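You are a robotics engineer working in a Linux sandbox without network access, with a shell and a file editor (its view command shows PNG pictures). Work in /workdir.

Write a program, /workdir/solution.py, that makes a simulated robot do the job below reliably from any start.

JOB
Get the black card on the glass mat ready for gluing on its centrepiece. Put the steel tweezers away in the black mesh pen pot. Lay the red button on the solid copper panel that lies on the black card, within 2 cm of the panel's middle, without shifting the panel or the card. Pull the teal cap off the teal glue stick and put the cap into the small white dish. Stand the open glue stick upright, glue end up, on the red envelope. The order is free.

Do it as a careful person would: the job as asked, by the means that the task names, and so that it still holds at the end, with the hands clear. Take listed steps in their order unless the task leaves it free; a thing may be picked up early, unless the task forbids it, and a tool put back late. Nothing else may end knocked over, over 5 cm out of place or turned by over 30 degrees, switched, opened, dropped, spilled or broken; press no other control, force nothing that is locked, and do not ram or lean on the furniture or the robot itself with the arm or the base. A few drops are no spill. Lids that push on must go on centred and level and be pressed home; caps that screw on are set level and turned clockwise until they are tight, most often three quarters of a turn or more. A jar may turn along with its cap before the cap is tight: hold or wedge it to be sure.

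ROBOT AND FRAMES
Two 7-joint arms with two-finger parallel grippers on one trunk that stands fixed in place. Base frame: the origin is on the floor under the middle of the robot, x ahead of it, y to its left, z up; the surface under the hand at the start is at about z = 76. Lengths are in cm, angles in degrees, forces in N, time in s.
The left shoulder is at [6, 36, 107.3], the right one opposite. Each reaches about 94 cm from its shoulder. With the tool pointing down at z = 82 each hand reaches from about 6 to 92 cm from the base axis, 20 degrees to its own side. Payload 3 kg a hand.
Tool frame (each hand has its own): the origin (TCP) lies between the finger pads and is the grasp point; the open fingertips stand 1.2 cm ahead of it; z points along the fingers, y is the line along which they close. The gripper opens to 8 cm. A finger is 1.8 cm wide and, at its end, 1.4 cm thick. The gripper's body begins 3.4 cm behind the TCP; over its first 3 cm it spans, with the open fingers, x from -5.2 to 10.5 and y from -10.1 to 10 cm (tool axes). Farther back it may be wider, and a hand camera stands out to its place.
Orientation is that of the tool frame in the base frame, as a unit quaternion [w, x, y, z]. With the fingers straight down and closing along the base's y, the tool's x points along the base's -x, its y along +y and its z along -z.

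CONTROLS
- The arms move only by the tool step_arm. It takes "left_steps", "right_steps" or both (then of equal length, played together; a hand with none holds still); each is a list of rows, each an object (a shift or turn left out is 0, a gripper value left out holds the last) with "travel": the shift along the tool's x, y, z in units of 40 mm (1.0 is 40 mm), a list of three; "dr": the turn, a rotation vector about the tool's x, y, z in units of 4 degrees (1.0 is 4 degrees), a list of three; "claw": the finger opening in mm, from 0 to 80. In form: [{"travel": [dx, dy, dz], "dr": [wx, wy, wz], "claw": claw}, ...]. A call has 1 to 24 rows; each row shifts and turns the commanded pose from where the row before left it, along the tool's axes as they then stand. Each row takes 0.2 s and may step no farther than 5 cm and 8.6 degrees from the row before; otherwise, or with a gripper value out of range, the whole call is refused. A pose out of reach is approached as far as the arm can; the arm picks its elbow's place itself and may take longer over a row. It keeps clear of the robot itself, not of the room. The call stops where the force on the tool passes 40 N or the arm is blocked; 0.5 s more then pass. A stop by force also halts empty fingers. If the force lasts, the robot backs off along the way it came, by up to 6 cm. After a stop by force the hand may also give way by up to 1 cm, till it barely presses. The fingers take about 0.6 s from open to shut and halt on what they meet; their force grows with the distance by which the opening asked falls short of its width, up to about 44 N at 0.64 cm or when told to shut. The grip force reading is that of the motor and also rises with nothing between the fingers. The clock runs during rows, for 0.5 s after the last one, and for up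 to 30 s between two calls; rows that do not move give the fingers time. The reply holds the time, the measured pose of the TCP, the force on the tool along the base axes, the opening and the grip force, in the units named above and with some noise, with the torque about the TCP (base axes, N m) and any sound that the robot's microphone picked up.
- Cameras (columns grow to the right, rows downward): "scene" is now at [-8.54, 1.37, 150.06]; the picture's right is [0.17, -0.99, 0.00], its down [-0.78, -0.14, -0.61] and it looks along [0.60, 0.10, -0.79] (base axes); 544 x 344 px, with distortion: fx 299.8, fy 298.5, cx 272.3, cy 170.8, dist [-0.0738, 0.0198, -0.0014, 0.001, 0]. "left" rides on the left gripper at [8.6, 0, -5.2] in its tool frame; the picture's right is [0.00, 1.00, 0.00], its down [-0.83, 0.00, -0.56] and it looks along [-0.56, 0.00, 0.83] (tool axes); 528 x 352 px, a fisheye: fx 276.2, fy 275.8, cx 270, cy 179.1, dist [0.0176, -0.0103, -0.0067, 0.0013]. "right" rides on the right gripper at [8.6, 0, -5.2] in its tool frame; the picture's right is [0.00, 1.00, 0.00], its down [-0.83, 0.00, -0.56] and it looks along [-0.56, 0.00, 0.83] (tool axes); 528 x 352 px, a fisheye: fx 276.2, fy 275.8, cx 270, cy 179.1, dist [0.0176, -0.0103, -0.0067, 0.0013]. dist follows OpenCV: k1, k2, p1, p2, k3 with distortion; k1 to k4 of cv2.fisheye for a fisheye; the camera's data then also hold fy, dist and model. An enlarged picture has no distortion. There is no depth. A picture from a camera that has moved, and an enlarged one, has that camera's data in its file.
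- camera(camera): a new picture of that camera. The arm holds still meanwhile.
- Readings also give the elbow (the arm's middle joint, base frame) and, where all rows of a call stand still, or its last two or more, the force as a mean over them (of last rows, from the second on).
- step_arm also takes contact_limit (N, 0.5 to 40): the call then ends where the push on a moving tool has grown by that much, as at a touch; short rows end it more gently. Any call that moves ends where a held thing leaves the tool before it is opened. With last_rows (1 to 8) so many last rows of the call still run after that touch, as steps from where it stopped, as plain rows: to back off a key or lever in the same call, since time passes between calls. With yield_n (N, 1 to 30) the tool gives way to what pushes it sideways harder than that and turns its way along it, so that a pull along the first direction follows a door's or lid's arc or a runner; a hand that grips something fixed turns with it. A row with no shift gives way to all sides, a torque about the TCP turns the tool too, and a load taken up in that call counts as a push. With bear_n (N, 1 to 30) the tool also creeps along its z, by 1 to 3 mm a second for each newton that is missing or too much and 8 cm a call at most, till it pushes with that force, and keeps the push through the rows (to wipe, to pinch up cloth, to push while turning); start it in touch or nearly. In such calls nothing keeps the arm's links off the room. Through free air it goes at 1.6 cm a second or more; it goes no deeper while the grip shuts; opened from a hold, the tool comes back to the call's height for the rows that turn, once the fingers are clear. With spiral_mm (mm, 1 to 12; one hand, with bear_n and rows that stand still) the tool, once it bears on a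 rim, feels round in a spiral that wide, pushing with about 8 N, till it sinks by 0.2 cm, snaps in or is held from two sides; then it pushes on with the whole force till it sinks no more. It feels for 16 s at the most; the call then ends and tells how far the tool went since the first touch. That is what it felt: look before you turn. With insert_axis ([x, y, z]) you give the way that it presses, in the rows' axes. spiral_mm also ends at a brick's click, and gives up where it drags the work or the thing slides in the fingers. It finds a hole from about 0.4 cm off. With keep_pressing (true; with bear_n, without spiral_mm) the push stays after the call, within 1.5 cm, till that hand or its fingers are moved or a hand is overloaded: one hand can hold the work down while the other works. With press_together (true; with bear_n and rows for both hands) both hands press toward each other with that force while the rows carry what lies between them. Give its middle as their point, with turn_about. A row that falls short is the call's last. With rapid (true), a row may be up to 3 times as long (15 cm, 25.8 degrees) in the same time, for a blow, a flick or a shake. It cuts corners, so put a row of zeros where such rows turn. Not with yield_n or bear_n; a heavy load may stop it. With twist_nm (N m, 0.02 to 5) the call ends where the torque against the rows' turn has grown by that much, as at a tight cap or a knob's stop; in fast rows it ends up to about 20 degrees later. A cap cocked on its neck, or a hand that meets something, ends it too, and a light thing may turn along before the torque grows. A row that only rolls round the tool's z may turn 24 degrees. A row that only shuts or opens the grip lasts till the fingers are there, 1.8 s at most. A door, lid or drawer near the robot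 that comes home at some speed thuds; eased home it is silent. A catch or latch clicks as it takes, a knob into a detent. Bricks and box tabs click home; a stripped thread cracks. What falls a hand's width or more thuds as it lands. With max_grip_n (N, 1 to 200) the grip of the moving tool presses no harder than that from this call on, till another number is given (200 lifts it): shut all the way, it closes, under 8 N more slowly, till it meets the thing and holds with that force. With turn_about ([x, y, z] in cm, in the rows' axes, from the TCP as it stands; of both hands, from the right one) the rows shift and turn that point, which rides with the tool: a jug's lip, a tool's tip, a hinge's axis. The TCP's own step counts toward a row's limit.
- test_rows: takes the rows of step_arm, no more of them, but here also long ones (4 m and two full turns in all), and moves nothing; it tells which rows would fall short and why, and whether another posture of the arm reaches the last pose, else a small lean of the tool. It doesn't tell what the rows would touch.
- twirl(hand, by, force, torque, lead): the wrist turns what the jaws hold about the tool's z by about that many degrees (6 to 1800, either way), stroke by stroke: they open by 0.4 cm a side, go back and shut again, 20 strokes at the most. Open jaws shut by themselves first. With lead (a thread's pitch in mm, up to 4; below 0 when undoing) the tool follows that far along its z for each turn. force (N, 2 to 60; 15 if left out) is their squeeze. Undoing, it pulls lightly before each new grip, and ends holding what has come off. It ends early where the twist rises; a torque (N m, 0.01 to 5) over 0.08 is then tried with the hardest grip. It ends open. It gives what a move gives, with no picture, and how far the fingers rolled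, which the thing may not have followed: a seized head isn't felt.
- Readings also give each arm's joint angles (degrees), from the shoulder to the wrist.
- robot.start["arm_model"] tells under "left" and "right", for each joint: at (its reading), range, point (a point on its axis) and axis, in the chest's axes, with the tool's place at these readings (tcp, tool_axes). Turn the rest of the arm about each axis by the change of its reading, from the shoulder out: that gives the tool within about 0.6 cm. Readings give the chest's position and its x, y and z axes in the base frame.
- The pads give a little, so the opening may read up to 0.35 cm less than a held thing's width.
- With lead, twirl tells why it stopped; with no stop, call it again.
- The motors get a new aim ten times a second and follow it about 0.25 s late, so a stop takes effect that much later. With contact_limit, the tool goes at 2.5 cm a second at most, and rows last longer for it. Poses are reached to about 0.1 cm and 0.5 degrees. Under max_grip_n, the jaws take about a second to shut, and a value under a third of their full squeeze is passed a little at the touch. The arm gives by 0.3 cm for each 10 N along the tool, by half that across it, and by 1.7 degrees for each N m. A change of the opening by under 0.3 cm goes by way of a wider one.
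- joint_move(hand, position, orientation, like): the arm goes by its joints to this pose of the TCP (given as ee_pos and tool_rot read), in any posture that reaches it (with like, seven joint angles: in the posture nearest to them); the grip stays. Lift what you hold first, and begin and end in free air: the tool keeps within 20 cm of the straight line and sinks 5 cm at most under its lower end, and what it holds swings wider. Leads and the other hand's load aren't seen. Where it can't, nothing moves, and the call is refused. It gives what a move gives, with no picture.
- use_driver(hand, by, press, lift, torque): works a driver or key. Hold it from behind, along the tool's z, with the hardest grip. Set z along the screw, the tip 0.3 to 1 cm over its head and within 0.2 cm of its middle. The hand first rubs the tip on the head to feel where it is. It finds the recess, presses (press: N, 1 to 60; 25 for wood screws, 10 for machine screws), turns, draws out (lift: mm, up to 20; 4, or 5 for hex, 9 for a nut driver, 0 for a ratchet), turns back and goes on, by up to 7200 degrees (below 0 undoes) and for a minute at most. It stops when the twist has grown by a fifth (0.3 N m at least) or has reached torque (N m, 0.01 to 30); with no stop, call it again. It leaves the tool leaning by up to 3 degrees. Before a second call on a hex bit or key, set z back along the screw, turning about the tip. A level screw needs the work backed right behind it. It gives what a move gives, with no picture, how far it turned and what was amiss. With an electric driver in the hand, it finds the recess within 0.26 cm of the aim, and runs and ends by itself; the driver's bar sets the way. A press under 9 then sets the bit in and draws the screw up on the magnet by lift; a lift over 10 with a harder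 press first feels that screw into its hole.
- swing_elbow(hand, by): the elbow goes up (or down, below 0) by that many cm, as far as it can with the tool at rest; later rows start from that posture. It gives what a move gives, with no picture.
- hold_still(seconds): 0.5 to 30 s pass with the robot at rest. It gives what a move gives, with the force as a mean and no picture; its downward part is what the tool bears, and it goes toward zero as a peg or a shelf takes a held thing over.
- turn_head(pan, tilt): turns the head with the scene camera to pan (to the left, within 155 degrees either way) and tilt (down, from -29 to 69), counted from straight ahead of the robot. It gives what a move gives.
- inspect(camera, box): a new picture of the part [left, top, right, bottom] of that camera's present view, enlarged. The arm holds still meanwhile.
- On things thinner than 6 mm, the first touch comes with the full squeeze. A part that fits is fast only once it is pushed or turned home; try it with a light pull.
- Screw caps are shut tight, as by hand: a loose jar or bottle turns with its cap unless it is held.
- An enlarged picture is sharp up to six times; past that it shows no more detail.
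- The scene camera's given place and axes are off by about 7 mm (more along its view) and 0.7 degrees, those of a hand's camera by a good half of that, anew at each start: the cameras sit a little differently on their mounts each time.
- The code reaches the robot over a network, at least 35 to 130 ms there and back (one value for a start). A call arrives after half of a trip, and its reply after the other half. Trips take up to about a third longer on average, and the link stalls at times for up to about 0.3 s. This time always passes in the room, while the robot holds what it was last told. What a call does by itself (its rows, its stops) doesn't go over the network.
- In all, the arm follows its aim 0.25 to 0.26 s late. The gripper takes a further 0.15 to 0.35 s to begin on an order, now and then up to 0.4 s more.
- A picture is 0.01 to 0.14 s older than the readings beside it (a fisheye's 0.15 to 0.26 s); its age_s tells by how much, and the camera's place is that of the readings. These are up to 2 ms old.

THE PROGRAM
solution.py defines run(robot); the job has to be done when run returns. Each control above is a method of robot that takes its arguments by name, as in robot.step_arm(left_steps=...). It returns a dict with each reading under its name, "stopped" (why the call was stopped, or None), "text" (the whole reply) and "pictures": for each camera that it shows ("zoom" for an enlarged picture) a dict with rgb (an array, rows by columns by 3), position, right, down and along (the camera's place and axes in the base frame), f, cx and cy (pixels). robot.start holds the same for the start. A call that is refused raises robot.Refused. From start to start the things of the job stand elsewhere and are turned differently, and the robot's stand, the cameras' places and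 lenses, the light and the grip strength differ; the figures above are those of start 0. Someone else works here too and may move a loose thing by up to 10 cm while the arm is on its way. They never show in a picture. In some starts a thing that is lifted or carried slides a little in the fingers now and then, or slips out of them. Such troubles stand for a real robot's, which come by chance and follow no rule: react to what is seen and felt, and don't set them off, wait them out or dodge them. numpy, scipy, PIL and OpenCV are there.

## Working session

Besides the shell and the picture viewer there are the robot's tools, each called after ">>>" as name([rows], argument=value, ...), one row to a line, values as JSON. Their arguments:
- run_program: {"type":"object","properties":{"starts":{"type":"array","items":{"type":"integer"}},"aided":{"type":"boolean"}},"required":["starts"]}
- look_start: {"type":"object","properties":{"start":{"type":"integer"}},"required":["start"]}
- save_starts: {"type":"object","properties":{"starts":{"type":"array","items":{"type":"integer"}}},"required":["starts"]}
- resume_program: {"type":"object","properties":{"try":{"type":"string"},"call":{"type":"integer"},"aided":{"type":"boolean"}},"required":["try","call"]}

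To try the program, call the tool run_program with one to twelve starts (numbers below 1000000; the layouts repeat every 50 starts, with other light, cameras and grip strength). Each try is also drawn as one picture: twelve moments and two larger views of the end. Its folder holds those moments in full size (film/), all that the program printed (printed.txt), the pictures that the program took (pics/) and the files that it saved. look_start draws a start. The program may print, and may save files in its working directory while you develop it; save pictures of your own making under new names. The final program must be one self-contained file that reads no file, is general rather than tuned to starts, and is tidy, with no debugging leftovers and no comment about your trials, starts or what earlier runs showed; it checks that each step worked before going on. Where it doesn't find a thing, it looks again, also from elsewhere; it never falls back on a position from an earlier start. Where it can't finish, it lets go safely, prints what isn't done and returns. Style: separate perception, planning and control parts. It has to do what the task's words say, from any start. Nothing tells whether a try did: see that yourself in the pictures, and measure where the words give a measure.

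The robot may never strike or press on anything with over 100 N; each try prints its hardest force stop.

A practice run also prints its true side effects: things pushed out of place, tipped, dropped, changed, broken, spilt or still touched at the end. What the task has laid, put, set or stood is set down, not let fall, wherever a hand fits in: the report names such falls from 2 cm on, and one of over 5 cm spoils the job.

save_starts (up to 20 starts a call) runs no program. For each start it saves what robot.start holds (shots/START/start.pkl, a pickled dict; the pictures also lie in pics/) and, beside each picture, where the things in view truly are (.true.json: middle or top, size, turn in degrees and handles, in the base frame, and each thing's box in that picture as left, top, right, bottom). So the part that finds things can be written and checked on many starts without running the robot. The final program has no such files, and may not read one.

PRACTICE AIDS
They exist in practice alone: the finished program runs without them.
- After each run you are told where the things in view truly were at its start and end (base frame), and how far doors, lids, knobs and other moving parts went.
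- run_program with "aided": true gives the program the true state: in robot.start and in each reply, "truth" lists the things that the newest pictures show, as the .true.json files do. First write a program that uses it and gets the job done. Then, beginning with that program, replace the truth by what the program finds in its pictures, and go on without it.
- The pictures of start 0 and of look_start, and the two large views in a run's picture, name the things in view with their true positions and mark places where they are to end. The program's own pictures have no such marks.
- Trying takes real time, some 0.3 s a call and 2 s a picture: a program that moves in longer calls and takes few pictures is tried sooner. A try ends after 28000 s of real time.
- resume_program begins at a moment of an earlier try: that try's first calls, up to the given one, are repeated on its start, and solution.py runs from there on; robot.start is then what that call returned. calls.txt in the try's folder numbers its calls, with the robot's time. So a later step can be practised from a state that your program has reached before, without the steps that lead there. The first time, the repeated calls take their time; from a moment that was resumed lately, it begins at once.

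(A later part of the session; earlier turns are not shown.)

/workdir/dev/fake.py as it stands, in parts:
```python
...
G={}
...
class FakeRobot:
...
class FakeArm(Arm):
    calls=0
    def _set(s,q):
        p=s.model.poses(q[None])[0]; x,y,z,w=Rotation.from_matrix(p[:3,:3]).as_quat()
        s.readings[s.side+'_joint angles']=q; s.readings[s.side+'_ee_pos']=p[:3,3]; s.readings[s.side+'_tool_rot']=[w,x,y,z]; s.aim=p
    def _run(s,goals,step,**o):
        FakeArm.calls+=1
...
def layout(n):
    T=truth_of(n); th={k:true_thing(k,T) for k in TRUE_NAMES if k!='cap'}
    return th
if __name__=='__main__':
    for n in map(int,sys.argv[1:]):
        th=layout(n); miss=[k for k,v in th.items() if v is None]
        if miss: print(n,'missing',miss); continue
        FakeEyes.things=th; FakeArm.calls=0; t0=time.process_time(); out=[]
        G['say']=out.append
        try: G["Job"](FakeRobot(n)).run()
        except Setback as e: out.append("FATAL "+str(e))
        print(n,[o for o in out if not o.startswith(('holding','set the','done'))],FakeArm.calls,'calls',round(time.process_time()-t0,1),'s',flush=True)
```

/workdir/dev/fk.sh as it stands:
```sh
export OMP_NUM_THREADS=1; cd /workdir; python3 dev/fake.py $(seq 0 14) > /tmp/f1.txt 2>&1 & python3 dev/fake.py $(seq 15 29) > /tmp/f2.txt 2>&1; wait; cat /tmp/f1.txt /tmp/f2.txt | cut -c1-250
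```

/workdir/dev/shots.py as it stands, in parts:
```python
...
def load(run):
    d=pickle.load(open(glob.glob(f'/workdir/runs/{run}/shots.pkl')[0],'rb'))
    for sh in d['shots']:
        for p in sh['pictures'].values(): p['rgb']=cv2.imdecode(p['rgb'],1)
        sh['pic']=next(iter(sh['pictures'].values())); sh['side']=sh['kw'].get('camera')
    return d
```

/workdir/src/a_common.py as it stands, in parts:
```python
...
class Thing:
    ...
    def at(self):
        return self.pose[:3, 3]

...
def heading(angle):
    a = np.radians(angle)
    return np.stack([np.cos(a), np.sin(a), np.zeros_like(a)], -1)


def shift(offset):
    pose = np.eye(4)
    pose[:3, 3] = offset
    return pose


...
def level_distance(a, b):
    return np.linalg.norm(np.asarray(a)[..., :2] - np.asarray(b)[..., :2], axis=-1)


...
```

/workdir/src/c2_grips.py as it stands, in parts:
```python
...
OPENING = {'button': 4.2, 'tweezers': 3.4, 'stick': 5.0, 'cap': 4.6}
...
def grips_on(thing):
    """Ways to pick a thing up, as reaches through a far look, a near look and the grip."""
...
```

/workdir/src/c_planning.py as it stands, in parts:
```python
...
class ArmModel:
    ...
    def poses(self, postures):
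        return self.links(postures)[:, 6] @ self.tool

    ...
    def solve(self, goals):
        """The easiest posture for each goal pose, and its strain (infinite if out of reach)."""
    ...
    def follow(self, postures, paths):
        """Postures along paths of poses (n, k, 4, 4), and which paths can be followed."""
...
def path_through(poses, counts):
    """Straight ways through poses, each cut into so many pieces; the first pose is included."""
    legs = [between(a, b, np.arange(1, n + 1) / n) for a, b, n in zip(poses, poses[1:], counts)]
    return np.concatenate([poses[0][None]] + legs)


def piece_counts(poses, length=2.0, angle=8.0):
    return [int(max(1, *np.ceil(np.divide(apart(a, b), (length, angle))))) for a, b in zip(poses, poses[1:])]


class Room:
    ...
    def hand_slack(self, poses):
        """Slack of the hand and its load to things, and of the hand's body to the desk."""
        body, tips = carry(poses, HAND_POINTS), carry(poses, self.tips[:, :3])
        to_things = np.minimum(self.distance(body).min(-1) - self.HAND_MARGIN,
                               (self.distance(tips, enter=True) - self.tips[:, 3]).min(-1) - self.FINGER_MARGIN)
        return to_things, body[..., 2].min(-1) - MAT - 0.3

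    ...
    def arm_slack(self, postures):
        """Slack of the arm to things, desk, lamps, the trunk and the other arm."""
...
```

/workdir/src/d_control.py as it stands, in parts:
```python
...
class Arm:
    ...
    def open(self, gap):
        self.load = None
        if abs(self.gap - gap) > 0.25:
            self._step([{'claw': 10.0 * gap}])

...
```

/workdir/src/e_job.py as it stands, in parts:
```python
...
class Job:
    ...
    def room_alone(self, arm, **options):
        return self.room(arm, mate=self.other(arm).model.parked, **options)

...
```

>>> run_program(starts=[4,10,12,14,18,21,24,28], aided=true)

```text
start 4: the program ran to its end; ended at 262 s after 143 calls; force stops 0; side effects: none; picture: runs/010_start4/film.png
truly, at the start (base frame, cm): steel craft tweezers middle [76.6, -12.2, 76.8], turned -122.0 degrees; pen pot middle [44.1, -5.1, 80.9], turned 135.0 degrees; button middle [35.5, 0.4, 76.2], turned -74.0 degrees; copper spacer panel middle [58.7, 9.5, 76.6], turned -93.0 degrees; glue stick middle [45.0, -18.0, 80.3], turned -90.0 degrees; small dish middle [63.9, -15.0, 77.7], turned -4.0 degrees; red envelope middle [40.0, 22.5, 76.0], turned 107.0 degrees; glue stick cap middle [45.0, -18.0, 84.1], turned -90.0 degrees; red gel pen cap middle [41.2, -3.0, 86.7], turned 135.0 degrees; yellow gel pen cap middle [41.9, -2.2, 86.8], turned 135.0 degrees; red gel pen middle [43.2, -5.0, 82.3], turned 135.0 degrees; yellow gel pen middle [44.0, -4.2, 82.3], turned 135.0 degrees; clear glue cap middle [72.7, 21.1, 78.1], turned -90.0 degrees; white background panel middle [61.5, -30.0, 76.0], turned -92.0 degrees; black card panel middle [58.7, 9.7, 76.5], turned -94.0 degrees; copper offcut middle [76.3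, 30.5, 76.6], turned 70.0 degrees
truly, at the end (base frame, cm): steel craft tweezers middle [46.3, -3.2, 82.4], turned -161.0 degrees; pen pot middle [44.1, -5.1, 80.9], turned 135.0 degrees; button middle [58.7, 9.5, 76.8], turned -60.0 degrees; copper spacer panel middle [58.7, 9.5, 76.6], turned -93.0 degrees; glue stick middle [40.0, 22.5, 80.4], turned -165.0 degrees; small dish middle [63.9, -15.0, 77.7], turned -4.0 degrees; red envelope middle [40.0, 22.5, 76.0], turned 107.0 degrees; craft glue bottle middle [42.7, -62.0, 77.5], turned -90.0 degrees; cream card base middle [57.5, -45.5, 76.0], turned -88.0 degrees; white background panel middle [61.5, -30.0, 76.0], turned -92.0 degrees; white insert paper middle [59.0, -65.5, 76.0]; sliding press bed middle [69.4, 60.0, 81.3], slid to 0.0 (shut 0.0, open 17.0); kraft gift tag middle [70.5, -38.5, 76.0], turned -94.0 degrees; red gel pen cap middle [41.2, -3.0, 86.7], turned 135.0 degrees; red gel pen middle [43.2, -5.0, 82.2], turned 135.0 degrees; cream greeting label middle [70.5, -28.5, 76.0], turned -87.0 degrees
truly, parts that move: sliding press bed slides from 0 (shut) to 170 (open) mm: 0 at the start, 0 to 0 on the way, 0 at the end; tweezer leg turns from 0 (shut) to 4 (open) degrees: -0 at the start, -0 to 0.1 on the way, -0 at the end
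[30] holding the button
[42] set the button down
[47] things have changed on the way to the tweezers; planning anew
[56] holding the tweezers
[79] set the tweezers down
[89] holding the stick
[96] ~~ copper offcut moved [76.3 30.5 76.6] -> [78.2, 31.6, 76.5]
[111] set the stick down
[122] set the cap down
[127] ~~ copper offcut moved [78.2 31.6 76.5] -> [76.3, 30.5, 76.6]
[143] done: the button on the middle of the copper panel
[143] done: the tweezers in the pen pot
[143] done: the open glue stick upright on the envelope
[143] done: the cap in the dish
cpu 20.3

start 10: the program ran to its end; ended at 261 s after 143 calls; force stops 0; side effects: none; picture: runs/010_start10/film.png
truly, at the start (base frame, cm): steel craft tweezers middle [86.6, -12.2, 76.8], turned -122.0 degrees; pen pot middle [38.3, -17.8, 80.9], turned 101.0 degrees; button middle [49.8, 6.8, 76.2], turned -100.0 degrees; copper spacer panel middle [68.7, 9.5, 76.6], turned -93.0 degrees; glue stick middle [55.0, -18.0, 80.3], turned -90.0 degrees; small dish middle [68.5, -16.4, 77.7], turned 82.0 degrees; red envelope middle [44.1, 30.4, 76.0], turned 10.0 degrees; glue stick cap middle [55.0, -18.0, 84.1], turned -90.0 degrees; yellow gel pen cap middle [38.2, -14.2, 86.8], turned 101.0 degrees; red gel pen cap middle [37.1, -14.4, 86.7], turned 101.0 degrees; yellow gel pen middle [38.7, -17.0, 82.3], turned 101.0 degrees; red gel pen middle [37.6, -17.2, 82.3], turned 101.0 degrees; white background panel middle [71.5, -30.0, 76.0], turned -92.0 degrees; cream greeting label middle [80.5, -28.5, 76.0], turned -87.0 degrees; cream card base middle [67.5, -45.5, 76.0], turned -88.0 degrees; copper art deco frame middle [69.6, -0.4, 76.5], turned -95.0 degrees
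truly, at the end (base frame, cm): steel craft tweezers middle [37.6, -19.3, 81.6], turned 156.0 degrees; pen pot middle [38.3, -17.8, 80.9], turned 101.0 degrees; button middle [68.6, 9.5, 76.8], turned -160.0 degrees; copper spacer panel middle [68.7, 9.5, 76.6], turned -93.0 degrees; glue stick middle [44.2, 30.4, 80.4], turned -90.0 degrees; small dish middle [68.5, -16.4, 77.7], turned 82.0 degrees; red envelope middle [44.1, 30.4, 76.0], turned 10.0 degrees; tweezer leg middle [38.0, -19.2, 81.8], turned to -0.0 degrees (shut 0.0, open 4.0); craft glue bottle middle [52.7, -62.0, 77.5], turned -90.0 degrees; red gel pen middle [37.7, -17.2, 82.2], turned 103.0 degrees; red gel pen cap middle [37.2, -14.4, 86.7], turned 103.0 degrees; yellow gel pen middle [38.7, -17.0, 82.3], turned 101.0 degrees; yellow gel pen cap middle [38.2, -14.2, 86.7], turned 101.0 degrees; cream card base middle [67.5, -45.5, 76.0], turned -88.0 degrees; white background panel middle [71.5, -30.0, 76.0], turned -92.0 degrees
truly, parts that move: tweezer leg turns from 0 (shut) to 4 (open) degrees: -0 at the start, -0 to 0.3 on the way, -0 at the end; sliding press bed slides from 0 (shut) to 170 (open) mm: 0 at the start, 0 to 0 on the way, 0 at the end
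[28] holding the button
[38] set the button down
[47] holding the tweezers
[79] set the tweezers down
[89] holding the stick
[111] set the stick down
[122] set the cap down
[143] done: the button on the middle of the copper panel
[143] done: the tweezers in the pen pot
[143] done: the open glue stick upright on the envelope
[143] done: the cap in the dish
cpu 19.1

start 12: the program ran to its end; ended at 37 s after 20 calls; force stops 0; side effects: none; picture: runs/010_start12/film.png
truly, at the start (base frame, cm): steel craft tweezers middle [71.6, -12.2, 76.8], turned -122.0 degrees; pen pot middle [22.0, 1.0, 80.9], turned 75.0 degrees; button middle [22.5, 8.7, 76.2], turned 98.0 degrees; copper spacer panel middle [53.7, 9.5, 76.6], turned -93.0 degrees; glue stick middle [40.0, -18.0, 80.3], turned -90.0 degrees; small dish middle [55.2, -12.8, 77.7], turned -55.0 degrees; red envelope middle [36.9, 18.7, 76.0], turned -96.0 degrees; glue stick cap middle [40.0, -18.0, 84.1], turned -90.0 degrees; clear glue cap middle [67.7, 21.1, 78.1], turned -90.0 degrees; copper offcut middle [71.3, 30.5, 76.6], turned 70.0 degrees; white background panel middle [56.5, -30.0, 76.0], turned -92.0 degrees; copper offcut middle [73.2, 31.6, 76.5], turned 90.0 degrees; copper tree base middle [73.0, 16.0, 76.6], turned -63.0 degrees; wide copper tree tier middle [73.5, 17.2, 76.5], turned -30.0 degrees; copper offcut middle [73.9, 29.9, 76.7], turned -95.0 degrees; copper offcut middle [73.6, 32.0, 76.6], turned 7.0 degrees
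truly, at the end (base frame, cm): steel craft tweezers middle [71.6, -12.2, 76.8], turned -122.0 degrees; pen pot middle [22.0, 1.0, 80.9], turned 75.0 degrees; button middle [22.5, 8.7, 76.2], turned 98.0 degrees; copper spacer panel middle [53.7, 9.5, 76.6], turned -93.0 degrees; glue stick middle [40.0, -18.0, 80.3], turned -90.0 degrees; small dish middle [55.2, -12.8, 77.7], turned -55.0 degrees; red envelope middle [36.9, 18.7, 76.0], turned -96.0 degrees; cream card base middle [52.5, -45.5, 76.0], turned -88.0 degrees; craft glue bottle middle [37.7, -62.0, 77.5], turned -90.0 degrees; glue stick cap middle [40.0, -18.0, 84.1], turned -90.0 degrees; white background panel middle [56.5, -30.0, 76.0], turned -92.0 degrees; sliding press bed middle [64.4, 60.0, 81.3], slid to 0.0 (shut 0.0, open 17.0); white insert paper middle [54.0, -65.5, 76.0]; kraft gift tag middle [65.5, -38.5, 76.0], turned -94.0 degrees; press crank middle [72.0, 56.8, 85.1], turned to 0.0 degrees (shut 0.0, open 360.0); cream greeting label middle [65.5, -28.5, 76.0], turned -87.0 degrees
truly, parts that move: sliding press bed slides from 0 (shut) to 170 (open) mm: 0 at the start, 0 to 0 on the way, 0 at the end; press crank turns from 0 (shut) to 360 (open) degrees: 0 at the start, 0 to 0 on the way, 0 at the end; tweezer leg turns from 0 (shut) to 4 (open) degrees: -0 at the start, -0 to -0 on the way, -0 at the end
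[19] setback: no way to reach it clear of other things
[19] setback: no way to reach it clear of other things
[19] setback: no way to reach it clear of other things
[19] setback: no way to reach it clear of other things
[19] setback: no way to reach it clear of other things
[19] setback: no way to reach it clear of other things
[20] NOT done: the button on the middle of the copper panel
[20] NOT done: the tweezers in the pen pot
[20] NOT done: the open glue stick upright on the envelope
[20] NOT done: the cap in the dish
cpu 5.9

start 14: the program ran to its end; ended at 261 s after 145 calls; force stops 0; side effects: none; picture: runs/010_start14/film.png
truly, at the start (base frame, cm): steel craft tweezers middle [86.6, -12.2, 76.8], turned -122.0 degrees; pen pot middle [48.3, 9.6, 80.9], turned -12.0 degrees; button middle [53.1, 17.0, 76.2], turned -116.0 degrees; copper spacer panel middle [68.7, 9.5, 76.6], turned -93.0 degrees; glue stick middle [55.0, -18.0, 80.3], turned -90.0 degrees; small dish middle [73.2, -16.4, 77.7], turned -94.0 degrees; red envelope middle [39.8, 22.0, 76.0], turned -7.0 degrees; red gel pen cap middle [51.9, 9.4, 86.7], turned -12.0 degrees; yellow gel pen cap middle [51.7, 8.3, 86.8], turned -12.0 degrees; glue stick cap middle [55.0, -18.0, 84.1], turned -90.0 degrees; red gel pen middle [49.1, 10.0, 82.3], turned -12.0 degrees; yellow gel pen middle [48.9, 8.9, 82.3], turned -12.0 degrees; black card panel middle [68.7, 9.7, 76.5], turned -94.0 degrees; clear glue cap middle [82.7, 21.1, 78.1], turned -90.0 degrees; long lamp head middle [85.3, 40.1, 133.6], turned to 0.0 degrees (shut -60.0, open 60.0); glass craft mat middle [79.1, 9.7, 76.2], turned -90.0 degrees
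truly, at the end (base frame, cm): steel craft tweezers middle [49.7, 7.5, 82.1], turned -174.0 degrees; pen pot middle [48.3, 9.6, 80.9], turned -12.0 degrees; button middle [68.7, 9.4, 76.8], turned -105.0 degrees; copper spacer panel middle [68.7, 9.5, 76.6], turned -93.0 degrees; glue stick middle [39.8, 22.1, 80.4], turned -119.0 degrees; small dish middle [73.2, -16.4, 77.7], turned -94.0 degrees; red envelope middle [39.8, 22.0, 76.0], turned -7.0 degrees; craft glue bottle middle [52.7, -62.0, 77.5], turned -90.0 degrees; cream card base middle [67.5, -45.5, 76.0], turned -88.0 degrees; red gel pen cap middle [51.9, 9.5, 86.7], turned -13.0 degrees; red gel pen middle [49.1, 10.0, 82.2], turned -13.0 degrees; yellow gel pen cap middle [51.7, 8.5, 86.7], turned -11.0 degrees; yellow gel pen middle [48.9, 9.0, 82.2], turned -11.0 degrees; tweezer leg middle [49.5, 7.6, 82.6], turned to -0.0 degrees (shut 0.0, open 4.0); white background panel middle [71.5, -30.0, 76.0], turned -92.0 degrees
truly, parts that move: long lamp head turns from -60 (shut) to 60 (open) degrees: 0 at the start, 0 to 0 on the way, 0 at the end; tweezer leg turns from 0 (shut) to 4 (open) degrees: -0 at the start, -0 to 0.2 on the way, -0 at the end
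[30] holding the button
[40] set the button down
[55] holding the tweezers
[82] set the tweezers down
[91] holding the stick
[113] set the stick down
[124] set the cap down
[145] done: the button on the middle of the copper panel
[145] done: the tweezers in the pen pot
[145] done: the open glue stick upright on the envelope
[145] done: the cap in the dish
cpu 21.1

start 18: the program ran to its end; ended at 254 s after 141 calls; force stops 0; side effects: none; picture: runs/010_start18/film.png
truly, at the start (base frame, cm): steel craft tweezers middle [71.6, -7.1, 76.8], turned -122.0 degrees; pen pot middle [28.7, -21.8, 80.9], turned 52.0 degrees; button middle [19.8, 23.3, 76.2], turned 145.0 degrees; copper spacer panel middle [53.7, 14.5, 76.6], turned -93.0 degrees; glue stick middle [40.0, -13.0, 80.3], turned -90.0 degrees; small dish middle [56.4, -10.2, 77.7], turned -97.0 degrees; red envelope middle [26.6, 13.9, 76.0], turned -14.0 degrees; glue stick cap middle [40.0, -13.0, 84.1], turned -90.0 degrees; yellow gel pen cap middle [31.3, -19.3, 86.8], turned 52.0 degrees; red gel pen cap middle [30.5, -18.7, 86.7], turned 52.0 degrees; yellow gel pen middle [29.6, -21.6, 82.3], turned 52.0 degrees; red gel pen middle [28.7, -20.9, 82.3], turned 52.0 degrees; clear glue cap middle [67.7, 26.1, 78.1], turned -90.0 degrees; short lamp head middle [65.8, -22.5, 133.6], turned to 0.0 degrees (shut -60.0, open 60.0); white background panel middle [56.5, -25.0, 76.0], turned -92.0 degrees; copper tree base middle [73.0, 21.0, 76.6], turned -63.0 degrees
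truly, at the end (base frame, cm): steel craft tweezers middle [27.4, -22.4, 81.4], turned 113.0 degrees; pen pot middle [28.7, -21.8, 80.9], turned 52.0 degrees; button middle [53.7, 14.5, 76.8], turned 84.0 degrees; copper spacer panel middle [53.7, 14.5, 76.6], turned -93.0 degrees; glue stick middle [26.7, 13.9, 80.4], turned 164.0 degrees; small dish middle [56.4, -10.2, 77.7], turned -97.0 degrees; red envelope middle [26.6, 13.9, 76.0], turned -14.0 degrees; craft glue bottle middle [37.7, -57.0, 77.5], turned -90.0 degrees; cream card base middle [52.5, -40.5, 76.0], turned -88.0 degrees; yellow gel pen cap middle [31.4, -19.4, 86.8], turned 54.0 degrees; red gel pen cap middle [30.6, -18.7, 86.7], turned 61.0 degrees; tweezer leg middle [27.5, -22.3, 81.9], turned to -0.0 degrees (shut 0.0, open 4.0); yellow gel pen middle [29.6, -21.6, 82.3], turned 54.0 degrees; red gel pen middle [28.9, -21.0, 82.2], turned 61.0 degrees; white insert paper middle [54.0, -60.5, 76.0]; white background panel middle [56.5, -25.0, 76.0], turned -92.0 degrees
truly, parts that move: short lamp head turns from -60 (shut) to 60 (open) degrees: 0 at the start, 0 to 0 on the way, 0 at the end; tweezer leg turns from 0 (shut) to 4 (open) degrees: -0 at the start, -0 to 0.1 on the way, -0 at the end; sliding press bed slides from 0 (shut) to 170 (open) mm: 0 at the start, 0 to 0 on the way, 0 at the end; press crank turns from 0 (shut) to 360 (open) degrees: 0 at the start, 0 to 0 on the way, 0 at the end
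[30] holding the button
[40] set the button down
[49] holding the tweezers
[75] set the tweezers down
[86] holding the stick
[109] set the stick down
[120] set the cap down
[141] done: the button on the middle of the copper panel
[141] done: the tweezers in the pen pot
[141] done: the open glue stick upright on the envelope
[141] done: the cap in the dish
cpu 18.9

start 21: the program ran to its end; ended at 241 s after 128 calls; force stops 0; side effects: glue stick tipped; glue stick/cap tipped; glue stick is still touched; glue stick/cap is still touched; picture: runs/010_start21/film.png
truly, at the start (base frame, cm): steel craft tweezers middle [71.6, -12.2, 76.8], turned -122.0 degrees; pen pot middle [38.8, 12.5, 80.9], turned 73.0 degrees; button middle [40.5, 29.5, 76.2], turned -174.0 degrees; copper spacer panel middle [53.7, 9.5, 76.6], turned -93.0 degrees; glue stick middle [40.0, -18.0, 80.3], turned -90.0 degrees; small dish middle [51.3, -14.8, 77.7], turned 71.0 degrees; red envelope middle [27.2, -2.8, 76.0], turned -151.0 degrees; glue stick cap middle [40.0, -18.0, 84.1], turned -90.0 degrees; yellow gel pen cap middle [40.4, 15.7, 86.8], turned 73.0 degrees; red gel pen cap middle [39.4, 16.1, 86.7], turned 73.0 degrees; yellow gel pen middle [39.5, 13.0, 82.3], turned 73.0 degrees; clear glue cap middle [67.7, 21.1, 78.1], turned -90.0 degrees; red gel pen middle [38.5, 13.3, 82.3], turned 73.0 degrees; copper offcut middle [71.3, 30.5, 76.6], turned 70.0 degrees; black card panel middle [53.7, 9.7, 76.5], turned -94.0 degrees; copper offcut middle [73.2, 31.6, 76.5], turned 90.0 degrees
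truly, at the end (base frame, cm): steel craft tweezers middle [39.4, 10.9, 81.6], turned 21.0 degrees; pen pot middle [38.8, 12.5, 80.9], turned 73.0 degrees; button middle [53.6, 9.5, 76.8], turned -176.0 degrees; copper spacer panel middle [53.7, 9.5, 76.6], turned -94.0 degrees; glue stick middle [38.1, 44.0, 100.9], turned 59.0 degrees; small dish middle [51.3, -14.8, 77.7], turned 71.0 degrees; red envelope middle [27.2, -2.8, 76.0], turned -151.0 degrees; glue stick cap middle [38.3, -44.0, 100.7], turned -142.0 degrees; cream card base middle [52.5, -45.5, 76.0], turned -88.0 degrees; craft glue bottle middle [37.7, -62.0, 77.5], turned -90.0 degrees; red gel pen cap middle [39.3, 16.1, 86.7], turned 72.0 degrees; yellow gel pen cap middle [40.3, 15.8, 86.7], turned 65.0 degrees; white background panel middle [56.5, -30.0, 76.0], turned -92.0 degrees; sliding press bed middle [64.4, 60.0, 81.3], slid to 0.0 (shut 0.0, open 17.0); white insert paper middle [54.0, -65.5, 76.0]; red gel pen middle [38.5, 13.3, 82.3], turned 72.0 degrees
truly, parts that move: sliding press bed slides from 0 (shut) to 170 (open) mm: 0 at the start, 0 to 0 on the way, 0 at the end; tweezer leg turns from 0 (shut) to 4 (open) degrees: -0 at the start, -0 to 0.1 on the way, -0 at the end
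[25] things have changed on the way to the button; planning anew
[37] holding the button
[47] set the button down
[60] holding the tweezers
[86] set the tweezers down
[96] holding the stick
[114] REFUSED joint_move it found no way there; nothing moved
[115] setback: the left hand did not get there (None)
[116] REFUSED joint_move it found no way there; nothing moved
[117] setback: the left hand did not get there (None)
[118] REFUSED joint_move it found no way there; nothing moved
[119] setback: the left hand did not get there (None)
[120] REFUSED joint_move it found no way there; nothing moved
[121] setback: the left hand did not get there (None)
[123] REFUSED joint_move it found no way there; nothing moved
[124] setback: the left hand did not get there (None)
[125] setback: the left hand did not get there (None)
[128] done: the button on the middle of the copper panel
[128] done: the tweezers in the pen pot
[128] NOT done: the open glue stick upright on the envelope
[128] NOT done: the cap in the dish
cpu 31.3

start 24: the program ran to its end; ended at 253 s after 144 calls; force stops 0; side effects: none; picture: runs/010_start24/film.png
truly, at the start (base frame, cm): steel craft tweezers middle [71.6, -2.2, 76.8], turned -122.0 degrees; pen pot middle [40.6, -17.3, 80.9], turned -129.0 degrees; button middle [29.7, 18.6, 76.2], turned -51.0 degrees; copper spacer panel middle [53.7, 19.5, 76.6], turned -93.0 degrees; glue stick middle [40.0, -8.0, 80.3], turned -90.0 degrees; small dish middle [57.3, -5.0, 77.7], turned 96.0 degrees; red envelope middle [35.6, 30.5, 76.0], turned -116.0 degrees; red gel pen cap middle [38.8, -20.4, 86.7], turned -129.0 degrees; yellow gel pen cap middle [38.0, -19.8, 86.8], turned -129.0 degrees; glue stick cap middle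 [40.0, -8.0, 84.1], turned -90.0 degrees; red gel pen middle [40.6, -18.2, 82.3], turned -129.0 degrees; yellow gel pen middle [39.7, -17.5, 82.3], turned -129.0 degrees; clear glue cap middle [67.7, 31.1, 78.1], turned -90.0 degrees; white background panel middle [56.5, -20.0, 76.0], turned -92.0 degrees; copper offcut middle [71.3, 40.5, 76.6], turned 70.0 degrees; black card panel middle [53.7, 19.7, 76.5], turned -94.0 degrees
truly, at the end (base frame, cm): steel craft tweezers middle [40.8, -19.7, 82.0], turned 30.0 degrees; pen pot middle [40.6, -17.3, 80.9], turned -129.0 degrees; button middle [53.7, 19.5, 76.8], turned -111.0 degrees; copper spacer panel middle [53.7, 19.5, 76.6], turned -93.0 degrees; glue stick middle [35.6, 30.6, 80.4], turned 30.0 degrees; small dish middle [57.3, -5.0, 77.7], turned 96.0 degrees; red envelope middle [35.6, 30.5, 76.0], turned -116.0 degrees; craft glue bottle middle [37.7, -52.0, 77.5], turned -90.0 degrees; red gel pen cap middle [38.3, -20.1, 86.6], turned -131.0 degrees; yellow gel pen cap middle [37.7, -19.4, 86.8], turned -123.0 degrees; cream card base middle [52.5, -35.5, 76.0], turned -88.0 degrees; tweezer leg middle [40.8, -19.4, 82.5], turned to -0.0 degrees (shut 0.0, open 4.0); white insert paper middle [54.0, -55.5, 76.0]; red gel pen middle [40.3, -18.0, 82.2], turned -131.0 degrees; yellow gel pen middle [39.6, -17.3, 82.3], turned -123.0 degrees; black card panel middle [53.8, 19.7, 76.5], turned -94.0 degrees
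truly, parts that move: tweezer leg turns from 0 (shut) to 4 (open) degrees: -0 at the start, -0 to 0.2 on the way, -0 at the end
[30] holding the button
[40] set the button down
[52] holding the tweezers
[79] set the tweezers down
[89] holding the stick
[104] ~~ copper offcut moved [74.8 41.  76.7] -> [71.3, 40.5, 76.6]
[111] set the stick down
[122] set the cap down
[144] done: the button on the middle of the copper panel
[144] done: the tweezers in the pen pot
[144] done: the open glue stick upright on the envelope
[144] done: the cap in the dish
cpu 18.6

start 28: the program ran to its end; ended at 266 s after 149 calls; force stops 0; side effects: none; picture: runs/010_start28/film.png
truly, at the start (base frame, cm): steel craft tweezers middle [71.6, -2.2, 76.8], turned -122.0 degrees; pen pot middle [31.2, -16.2, 80.9], turned 13.0 degrees; button middle [39.5, 18.7, 76.2], turned 157.0 degrees; copper spacer panel middle [53.7, 19.5, 76.6], turned -93.0 degrees; glue stick middle [40.0, -8.0, 80.3], turned -90.0 degrees; small dish middle [55.3, -3.2, 77.7], turned -170.0 degrees; red envelope middle [31.3, 4.3, 76.0], turned 177.0 degrees; yellow gel pen cap middle [34.8, -15.9, 86.8], turned 13.0 degrees; red gel pen cap middle [34.6, -14.9, 86.7], turned 13.0 degrees; black card panel middle [53.7, 19.7, 76.5], turned -94.0 degrees; glue stick cap middle [40.0, -8.0, 84.1], turned -90.0 degrees; glass craft mat middle [64.1, 19.7, 76.2], turned -90.0 degrees; clear glue cap middle [67.7, 31.1, 78.1], turned -90.0 degrees; copper art deco frame middle [54.6, 9.6, 76.5], turned -95.0 degrees; copper tree base middle [73.0, 26.0, 76.6], turned -63.0 degrees; wide copper tree tier middle [73.5, 27.2, 76.5], turned -30.0 degrees
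truly, at the end (base frame, cm): steel craft tweezers middle [29.4, -16.6, 81.5], turned 95.0 degrees; pen pot middle [31.2, -16.2, 80.9], turned 13.0 degrees; button middle [53.7, 19.4, 76.8], turned 139.0 degrees; copper spacer panel middle [53.7, 19.5, 76.6], turned -93.0 degrees; glue stick middle [31.3, 4.4, 80.4], turned 135.0 degrees; small dish middle [55.3, -3.2, 77.7], turned -170.0 degrees; red envelope middle [31.3, 4.3, 76.0], turned 177.0 degrees; craft glue bottle middle [37.7, -52.0, 77.5], turned -90.0 degrees; cream card base middle [52.5, -35.5, 76.0], turned -88.0 degrees; yellow gel pen cap middle [34.8, -16.0, 86.8], turned 14.0 degrees; white insert paper middle [54.0, -55.5, 76.0]; red gel pen cap middle [34.6, -15.1, 86.8], turned 19.0 degrees; yellow gel pen middle [32.0, -16.6, 82.3], turned 14.0 degrees; tweezer leg middle [29.3, -17.1, 81.6], turned to -0.0 degrees (shut 0.0, open 4.0); red gel pen middle [31.9, -15.7, 82.3], turned 19.0 degrees; black card panel middle [53.8, 19.7, 76.5], turned -94.0 degrees
truly, parts that move: tweezer leg turns from 0 (shut) to 4 (open) degrees: -0 at the start, -0 to -0 on the way, -0 at the end; sliding press bed slides from 0 (shut) to 170 (open) mm: 0 at the start, 0 to 0 on the way, 0 at the end
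[25] things have changed on the way to the button; planning anew
[37] holding the button
[47] set the button down
[56] holding the tweezers
[85] set the tweezers down
[95] holding the stick
[117] set the stick down
[128] set the cap down
[149] done: the button on the middle of the copper panel
[149] done: the tweezers in the pen pot
[149] done: the open glue stick upright on the envelope
[149] done: the cap in the dish
cpu 19.9
```

```bash
cd /workdir && sed -n 103,120p runs/010_start21/calls.log | cut -c1-190; sed -n 113,116p runs/010_start21/calls.txt | cut -c1-300; python3 -c "
import pickle; d=pickle.load(open('shots/0/start.pkl','rb')); print(d['arm_model']['left']['range'],d['arm_model']['right']['range'])"; for r in 4 21 28; do grep -B3 -A1 "look_again" runs/010_start$r/calls.log >/dev/null; done; python3 -c "
import sys; sys.path.insert(0,'dev'); from shots import *
for r,nm in (('010_start4','steel craft tweezers'),('010_start21','button'),('010_start28','button')):
  print(r,[(s['n'],s['truth'][nm]['centre'][:2],s['truth'][nm]['yaw']) for s in load(r)['shots'] if nm in s['truth'] and 15<s['n']<56][:9])
"; grep -h " off " runs/010_start*/calls.log | grep -o "[a-z]* in [a-z]*: off \[[^]]*\] tilt [0-9]*" | python3 -c "
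import sys,re,numpy as np
for l in sys.stdin:
    v=np.array(re.findall(r'-?\d+\.\d*',l),float); t=int(l.split()[-1])
    if np.abs(v).max()>0.25 or (t>2 and t not in (30,50,90)): print(l.strip())"
```

```text
103 t=188.6 camera pull_cap>meet>look_at_load>take | stick in right: off [-0.06 -0.02  0.01] tilt 1
104 t=190.7 step_arm carry_on>pull_cap>meet>creep left [43.95, -6.25, 91.35] gap 4.99 F [-0.2, 0.6, -0.3] J [20, 17, 17, 135, 112, 51, 26]  
105 t=193.1 step_arm carry_on>pull_cap>meet>creep left [44.03, -9.95, 90.0] gap 4.99 F [-0.3, -0.5, 0.4] J [23, 22, 19, 130, 115, 48, 24]  
106 t=194.8 step_arm carry_on>pull_cap>meet>grip left [44.03, -9.95, 90.0] gap 2.39 F [-0.6, 0.7, 0.2] J [23, 22, 19, 130, 115, 48, 24]  
107 t=196.6 step_arm _run_code>carry_on>pull_cap>move right [43.98, -10.02, 95.03] gap 2.38 F [0.7, -0.1, 0.6] J [17, -6, 9, 150, 76, 42, 54]  pop
108 t=198.2 step_arm _run_code>carry_on>pull_cap>move right [43.99, -10.0, 97.39] gap 2.38 F [0.1, -1.2, -0.2] J [17, -9, 9, 150, 72, 44, 58]  
109 t=199.8 step_arm _run_code>carry_on>pull_cap>move right [43.97, -14.27, 101.56] gap 2.38 F [0.3, 0.0, 0.0] J [13, -17, 5, 151, 63, 51, 63]  
110 t=203.9 joint_move home_in>go_to>swing>swing left [43.96, -9.91, 97.05] gap 2.39 F [-0.5, 0.1, -0.3] J [22, 12, 20, 132, 112, 46, 34]  
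111 t=205.7 joint_move home_in>go_to>swing>swing left [20.93, -3.07, 96.92] gap 2.39 F [0.0, -0.7, -0.7] J [25, -7, 24, 150, 72, 68, 13]  
112 t=207.4 joint_move home_in>go_to>swing>swing left [11.61, 4.77, 96.96] gap 2.39 F [-0.2, -0.9, -0.3] J [38, -12, 24, 148, 32, 82, -5]  
113 t=209.1 joint_move home_in>go_to>swing>swing left [12.67, 10.88, 96.9] gap 2.39 F [0.4, 0.0, -0.8] J [52, -13, 30, 148, -4, 88, -23]  
114 joint_move REFUSED it found no way there; nothing moved
115 t=213.8 step_arm go_to>swing>swing>move left [20.82, -4.8, 97.06] gap 2.39 F [-0.8, 0.2, -0.4] J [-16, -44, 104, 131, -18, 72, -57]  
116 joint_move REFUSED it found no way there; nothing moved
117 t=217.2 step_arm go_to>swing>swing>move left [20.84, -4.77, 97.02] gap 2.39 F [1.1, 0.0, -0.1] J [-16, -44, 104, 131, -18, 72, -57]  
118 joint_move REFUSED it found no way there; nothing moved
119 t=220.3 step_arm go_to>swing>swing>move left [20.84, -4.77, 97.02] gap 2.39 F [0.2, 0.0, -0.4] J [-16, -44, 104, 131, -18, 72, -57]  
120 joint_move REFUSED it found no way there; nothing moved
113 209.1 s joint_move
114 213.8 s step_arm
115 217.2 s step_arm
116 220.3 s step_arm
[[-164.0, 164.0], [-99.0, 99.0], [-164.0, 164.0], [6.0, 174.0], [-164.0, 164.0], [-33.0, 179.0], [-209.0, 119.0]] [[-164.0, 164.0], [-99.0, 99.0], [-164.0, 164.0], [6.0, 174.0], [-164.0, 164.0], [-33.0, 179.0], [-209.0, 119.0]]
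010_start4 [(16, [76.6, -12.2], -122.0), (34, [76.6, -12.2], -122.0), (42, [76.6, -12.2], -122.0), (45, [76.6, -12.2], -122.0), (47, [75.9, -15.1], -122.0), (50, [75.9, -15.1], -122.0), (52, [75.9, -15.1], -122.0)]
010_start21 [(16, [40.5, 29.5], -174.0), (19, [40.5, 29.5], -174.0), (23, [40.5, 29.5], -174.0), (25, [39.3, 35.2], -176.0), (31, [39.3, 35.2], -176.0), (33, [39.3, 35.2], -176.0), (39, [53.6, 9.5], -176.0), (41, [53.6, 9.5], -176.0), (47, [53.6, 9.5], -176.0)]
010_start28 [(16, [39.5, 18.7], 157.0), (19, [39.5, 18.7], 157.0), (23, [39.5, 18.7], 157.0), (25, [32.0, 22.5], 154.0), (31, [32.0, 22.5], 154.0), (33, [32.0, 22.5], 154.0), (39, [53.7, 19.3], 139.0), (41, [53.7, 19.4], 139.0), (47, [53.7, 19.4], 139.0)]
cap in right: off [0.39 0.01 0.39] tilt 0
cap in right: off [0.36 0.02 0.37] tilt 0
cap in right: off [-0.01 -0.05  0.04] tilt 45
cap in right: off [-0.02 -0.04  0.04] tilt 45
cap in right: off [-0.01 -0.05  0.03] tilt 45
tweezers in right: off [ 0.   -0.04  0.07] tilt 29
tweezers in right: off [ 0.   -0.04  0.07] tilt 29
```

```bash
cd /workdir && python3 - <<'EOF'
p='dev/fake.py'; s=open(p).read()
s=s.replace("""    return th
if __name__""","""    pot=th['pot']; h=heading(T['pen pot']['yaw']); m=np.cross(Z,h)
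    pot.pens=[(pot.at-2.7*h+k*m+0.6*Z,pot.at+4.7*h+k*m+12.5*Z) for k in (-0.55,0.55)]
    return th
def shuffled(n):
    th=layout(n%30); rng=np.random.default_rng(n)
    if n<30: return th
    rad=dict(button=1.5,tweezers=6,pot=4.5,stick=1.6,dish=5.7,panel=8,envelope=8)
    for name in rng.choice(['button','tweezers','pot','stick','dish','envelope'],3,replace=False):
        for _ in range(50):
            d=heading(rng.uniform(0,360))*rng.uniform(3,10); t=th[name]; p=t.at+d
            if p[0]<th['panel'].at[0]-40+rad[name]+4 or p[0]>92: continue
            if all(level_distance(p,o.at)>rad[name]+rad[k]+1 for k,o in th.items() if k!=name):
                t.pose=shift(d)@t.pose; t.pens=[(a+d,b+d) for a,b in t.pens]; break
    return th
if __name__""")
s=s.replace("th=layout(n); miss","th=shuffled(n); miss").replace("G[\"Job\"](FakeRobot(n))","G[\"Job\"](FakeRobot(n%30))")
s=s.replace("    def _set(s,q):\n","    seen=[]\n    def _set(s,q):\n        FakeArm.seen.append(np.r_[q,s.model.poses(q[None])[0,0,3]])\n")
s=s.replace("FakeArm.calls=0;","FakeArm.calls=0; FakeArm.seen=[];")
s=s.replace("round(time.process_time()-t0,1),'s',","round(time.process_time()-t0,1),'s',np.min(FakeArm.seen,0).astype(int),np.max(FakeArm.seen,0).astype(int)[:7],")
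open(p,'w').write(s)
EOF
bash dev/fk.sh | sed "s/'setback: no way to reach it clear of other things', //g"
```

```text
0 [] 78 calls 18.7 s [ -19  -35  -11   53   -6    5 -162   28] [ 37  68  63 161  88  83  72]
1 [] 77 calls 19.9 s [ -14  -35   -8   55  -22    9 -162   28] [ 43  66  43 161  83  83  73]
2 [] 79 calls 18.7 s [ -32  -35   -9   83  -13    9 -162   25] [ 53  52  63 161 102  88  66]
3 [] 73 calls 16.5 s [ -14  -35   -8   72  -25    8 -162   36] [ 34  58  47 161  83  89  72]
4 [] 77 calls 18.6 s [ -14  -35   -8   72  -34    8 -162   35] [ 35  57  44 161  83  88  73]
5 [] 78 calls 17.2 s [ -37  -35  -16   75   -8    3 -162   30] [ 35  56  68 164  91  91  81]
6 [] 79 calls 18.3 s [ -36  -35   -9   64  -11    8 -162   30] [ 37  62  67 161 102  88  66]
7 [] 79 calls 18.6 s [ -14  -35   -9   93  -22    8 -170   30] [ 43  47  46 161 102  88  66]
8 [] 83 calls 18.7 s [ -54  -35   -2   93  -53   16 -162   23] [ 52  47  74 162 108  90  58]
9 [] 83 calls 18.0 s [ -36  -35   -9   82  -15    9 -162   28] [ 42  52  67 161 102  88  66]
10 [] 86 calls 20.6 s [ -57  -35   -9   50  -18    0 -162   33] [ 42  73  80 161  83  83  72]
11 [] 78 calls 16.3 s [ -36  -35   -9   82  -20    3 -162   22] [ 45  52  67 164 102  87  65]
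12 ['setback: no way to reach it clear
13 [] 78 calls 14.8 s [ -36  -35   -9   82  -25    9 -162   29] [ 37  52  67 161 102  83  66]
14 [] 81 calls 18.4 s [ -50  -37   -9   41   -4    7 -175   35] [ 34  77  69 164 111  88  69]
15 [] 84 calls 19.0 s [ -58  -35   -9   88  -49    2 -162   25] [ 35  49  77 167 101  86  66]
16 [] 78 calls 19.6 s [ -29  -35   -9   83  -15    9 -162   25] [ 55  52  60 161 102  87  65]
17 [] 86 calls 21.1 s [ -57  -35  -10   50  -11    0 -162   37] [ 39  73  80 161  82  87  77]
18 [] 79 calls 17.1 s [ -30  -35   -9   83  -59    8 -162   19] [ 54  52  50 161 102  81  66]
19 [] 82 calls 17.3 s [ -60  -35   -1   37  -25   15 -162   28] [ 47  70  80 168 133 105  49]
20 [] 81 calls 19.6 s [ -62  -35   -9   75  -67    9 -162   23] [ 38  56  81 161 102  81  66]
21 [] 85 calls 15.8 s [ -58  -35   -1   89  -69    3 -162   11] [ 68  49  77 164 115  98  63]
22 [] 82 calls 18.4 s [ -62  -35   -1   75  -20   15 -162   25] [ 48  56  82 161 120  81  56]
23 [] 77 calls 18.1 s [ -32  -35   -9   82  -24    2 -162   28] [ 37  52  63 166 102  85  66]
24 [] 85 calls 19.1 s [ -34  -35  -11   75 -133  -18 -162   29] [ 45  56  65 161  91  86  47]
25 [] 81 calls 17.9 s [ -14  -35   -9   93  -31    7 -162   19] [ 47  47  46 161 101  90  66]
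26 [] 81 calls 20.1 s [ -32  -35  -13   64  -28    8 -162   29] [ 45  62  63 161  91  84  72]
27 [] 77 calls 13.3 s [ -54  -35   -9   93  -30    9 -173   27] [ 39  47  74 161 102  90  66]
28 [] 83 calls 16.2 s [ -62  -35   -1   75  -23    6 -162   29] [ 41  56  81 161 118  88  55]
29 [] 76 calls 16.1 s [ -58  -35   -9   82  -36    6 -162   24] [ 35  54  78 161 101  88  66]
```

```bash
cd /workdir && cat > dev/t5.py <<'EOF'
import sys; N=int(sys.argv[1]); name=sys.argv[2]; sys.argv=['x']
exec(open('/workdir/dev/fake.py').read().split("if __name__")[0])
j=G['Job'](FakeRobot(N%30)); j.things=shuffled(N); print({k:t.at.round(1).tolist() for k,t in j.things.items()})
R=grips_on(j.things[name])
for a in j.arms:
    room=j.room_alone(a,gap=OPENING[name],skip=name); m=a.model
    counts=piece_counts(R[0].poses,2.5); paths=np.array([path_through(r.poses,counts) for r in R])
    tt,td=(np.array(p) for p in zip(*(np.min(room.hand_slack(p),1) for p in paths)))
    idx=np.flatnonzero((tt>=0)&(td>=0)); print(a.side,len(R),len(idx))
    ends,st=m.solve(paths[idx,-1]); q,f=m.follow(ends,paths[idx,::-1]); sl=room.arm_slack(q.reshape(-1,7)).reshape(len(idx),-1).min(1)
    for k,i in enumerate(idx[:40]): print('  ',paths[i,-1,:3,2].round(2),paths[i,-1,:3,0].round(2),tt[i].round(1),st[k].round(1),f[k],sl[k].round(1),q[k,0].round(),q[k,-1].round())
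EOF
python3 dev/t5.py 12 button | cut -c1-200 | head -50
```

```text
{'button': [22.5, 8.7, 76.0], 'tweezers': [71.6, -12.2, 76.8], 'pot': [22.0, 1.0, 76.0], 'stick': [40.0, -18.0, 76.0], 'dish': [55.2, -12.8, 76.5], 'panel': [53.7, 9.5, 76.5], 'envelope': [36.9, 18.7,
left 120 0Traceback (most recent call last):
  File "/workdir/dev/t5.py", line 10, in <module>
    ends,st=m.solve(paths[idx,-1]); q,f=m.follow(ends,paths[idx,::-1]); sl=room.arm_slack(q.reshape(-1,7)).reshape(len(idx),-1).min(1)
            ~~~~~~~^^^^^^^^^^^^^^^
  File "src/c_planning.py", line 108, in solve
    strain = np.where(reached, self.strain(postures), np.inf).reshape(len(goals), -1)
ValueError: cannot reshape array of size 0 into shape (0,newaxis)
```

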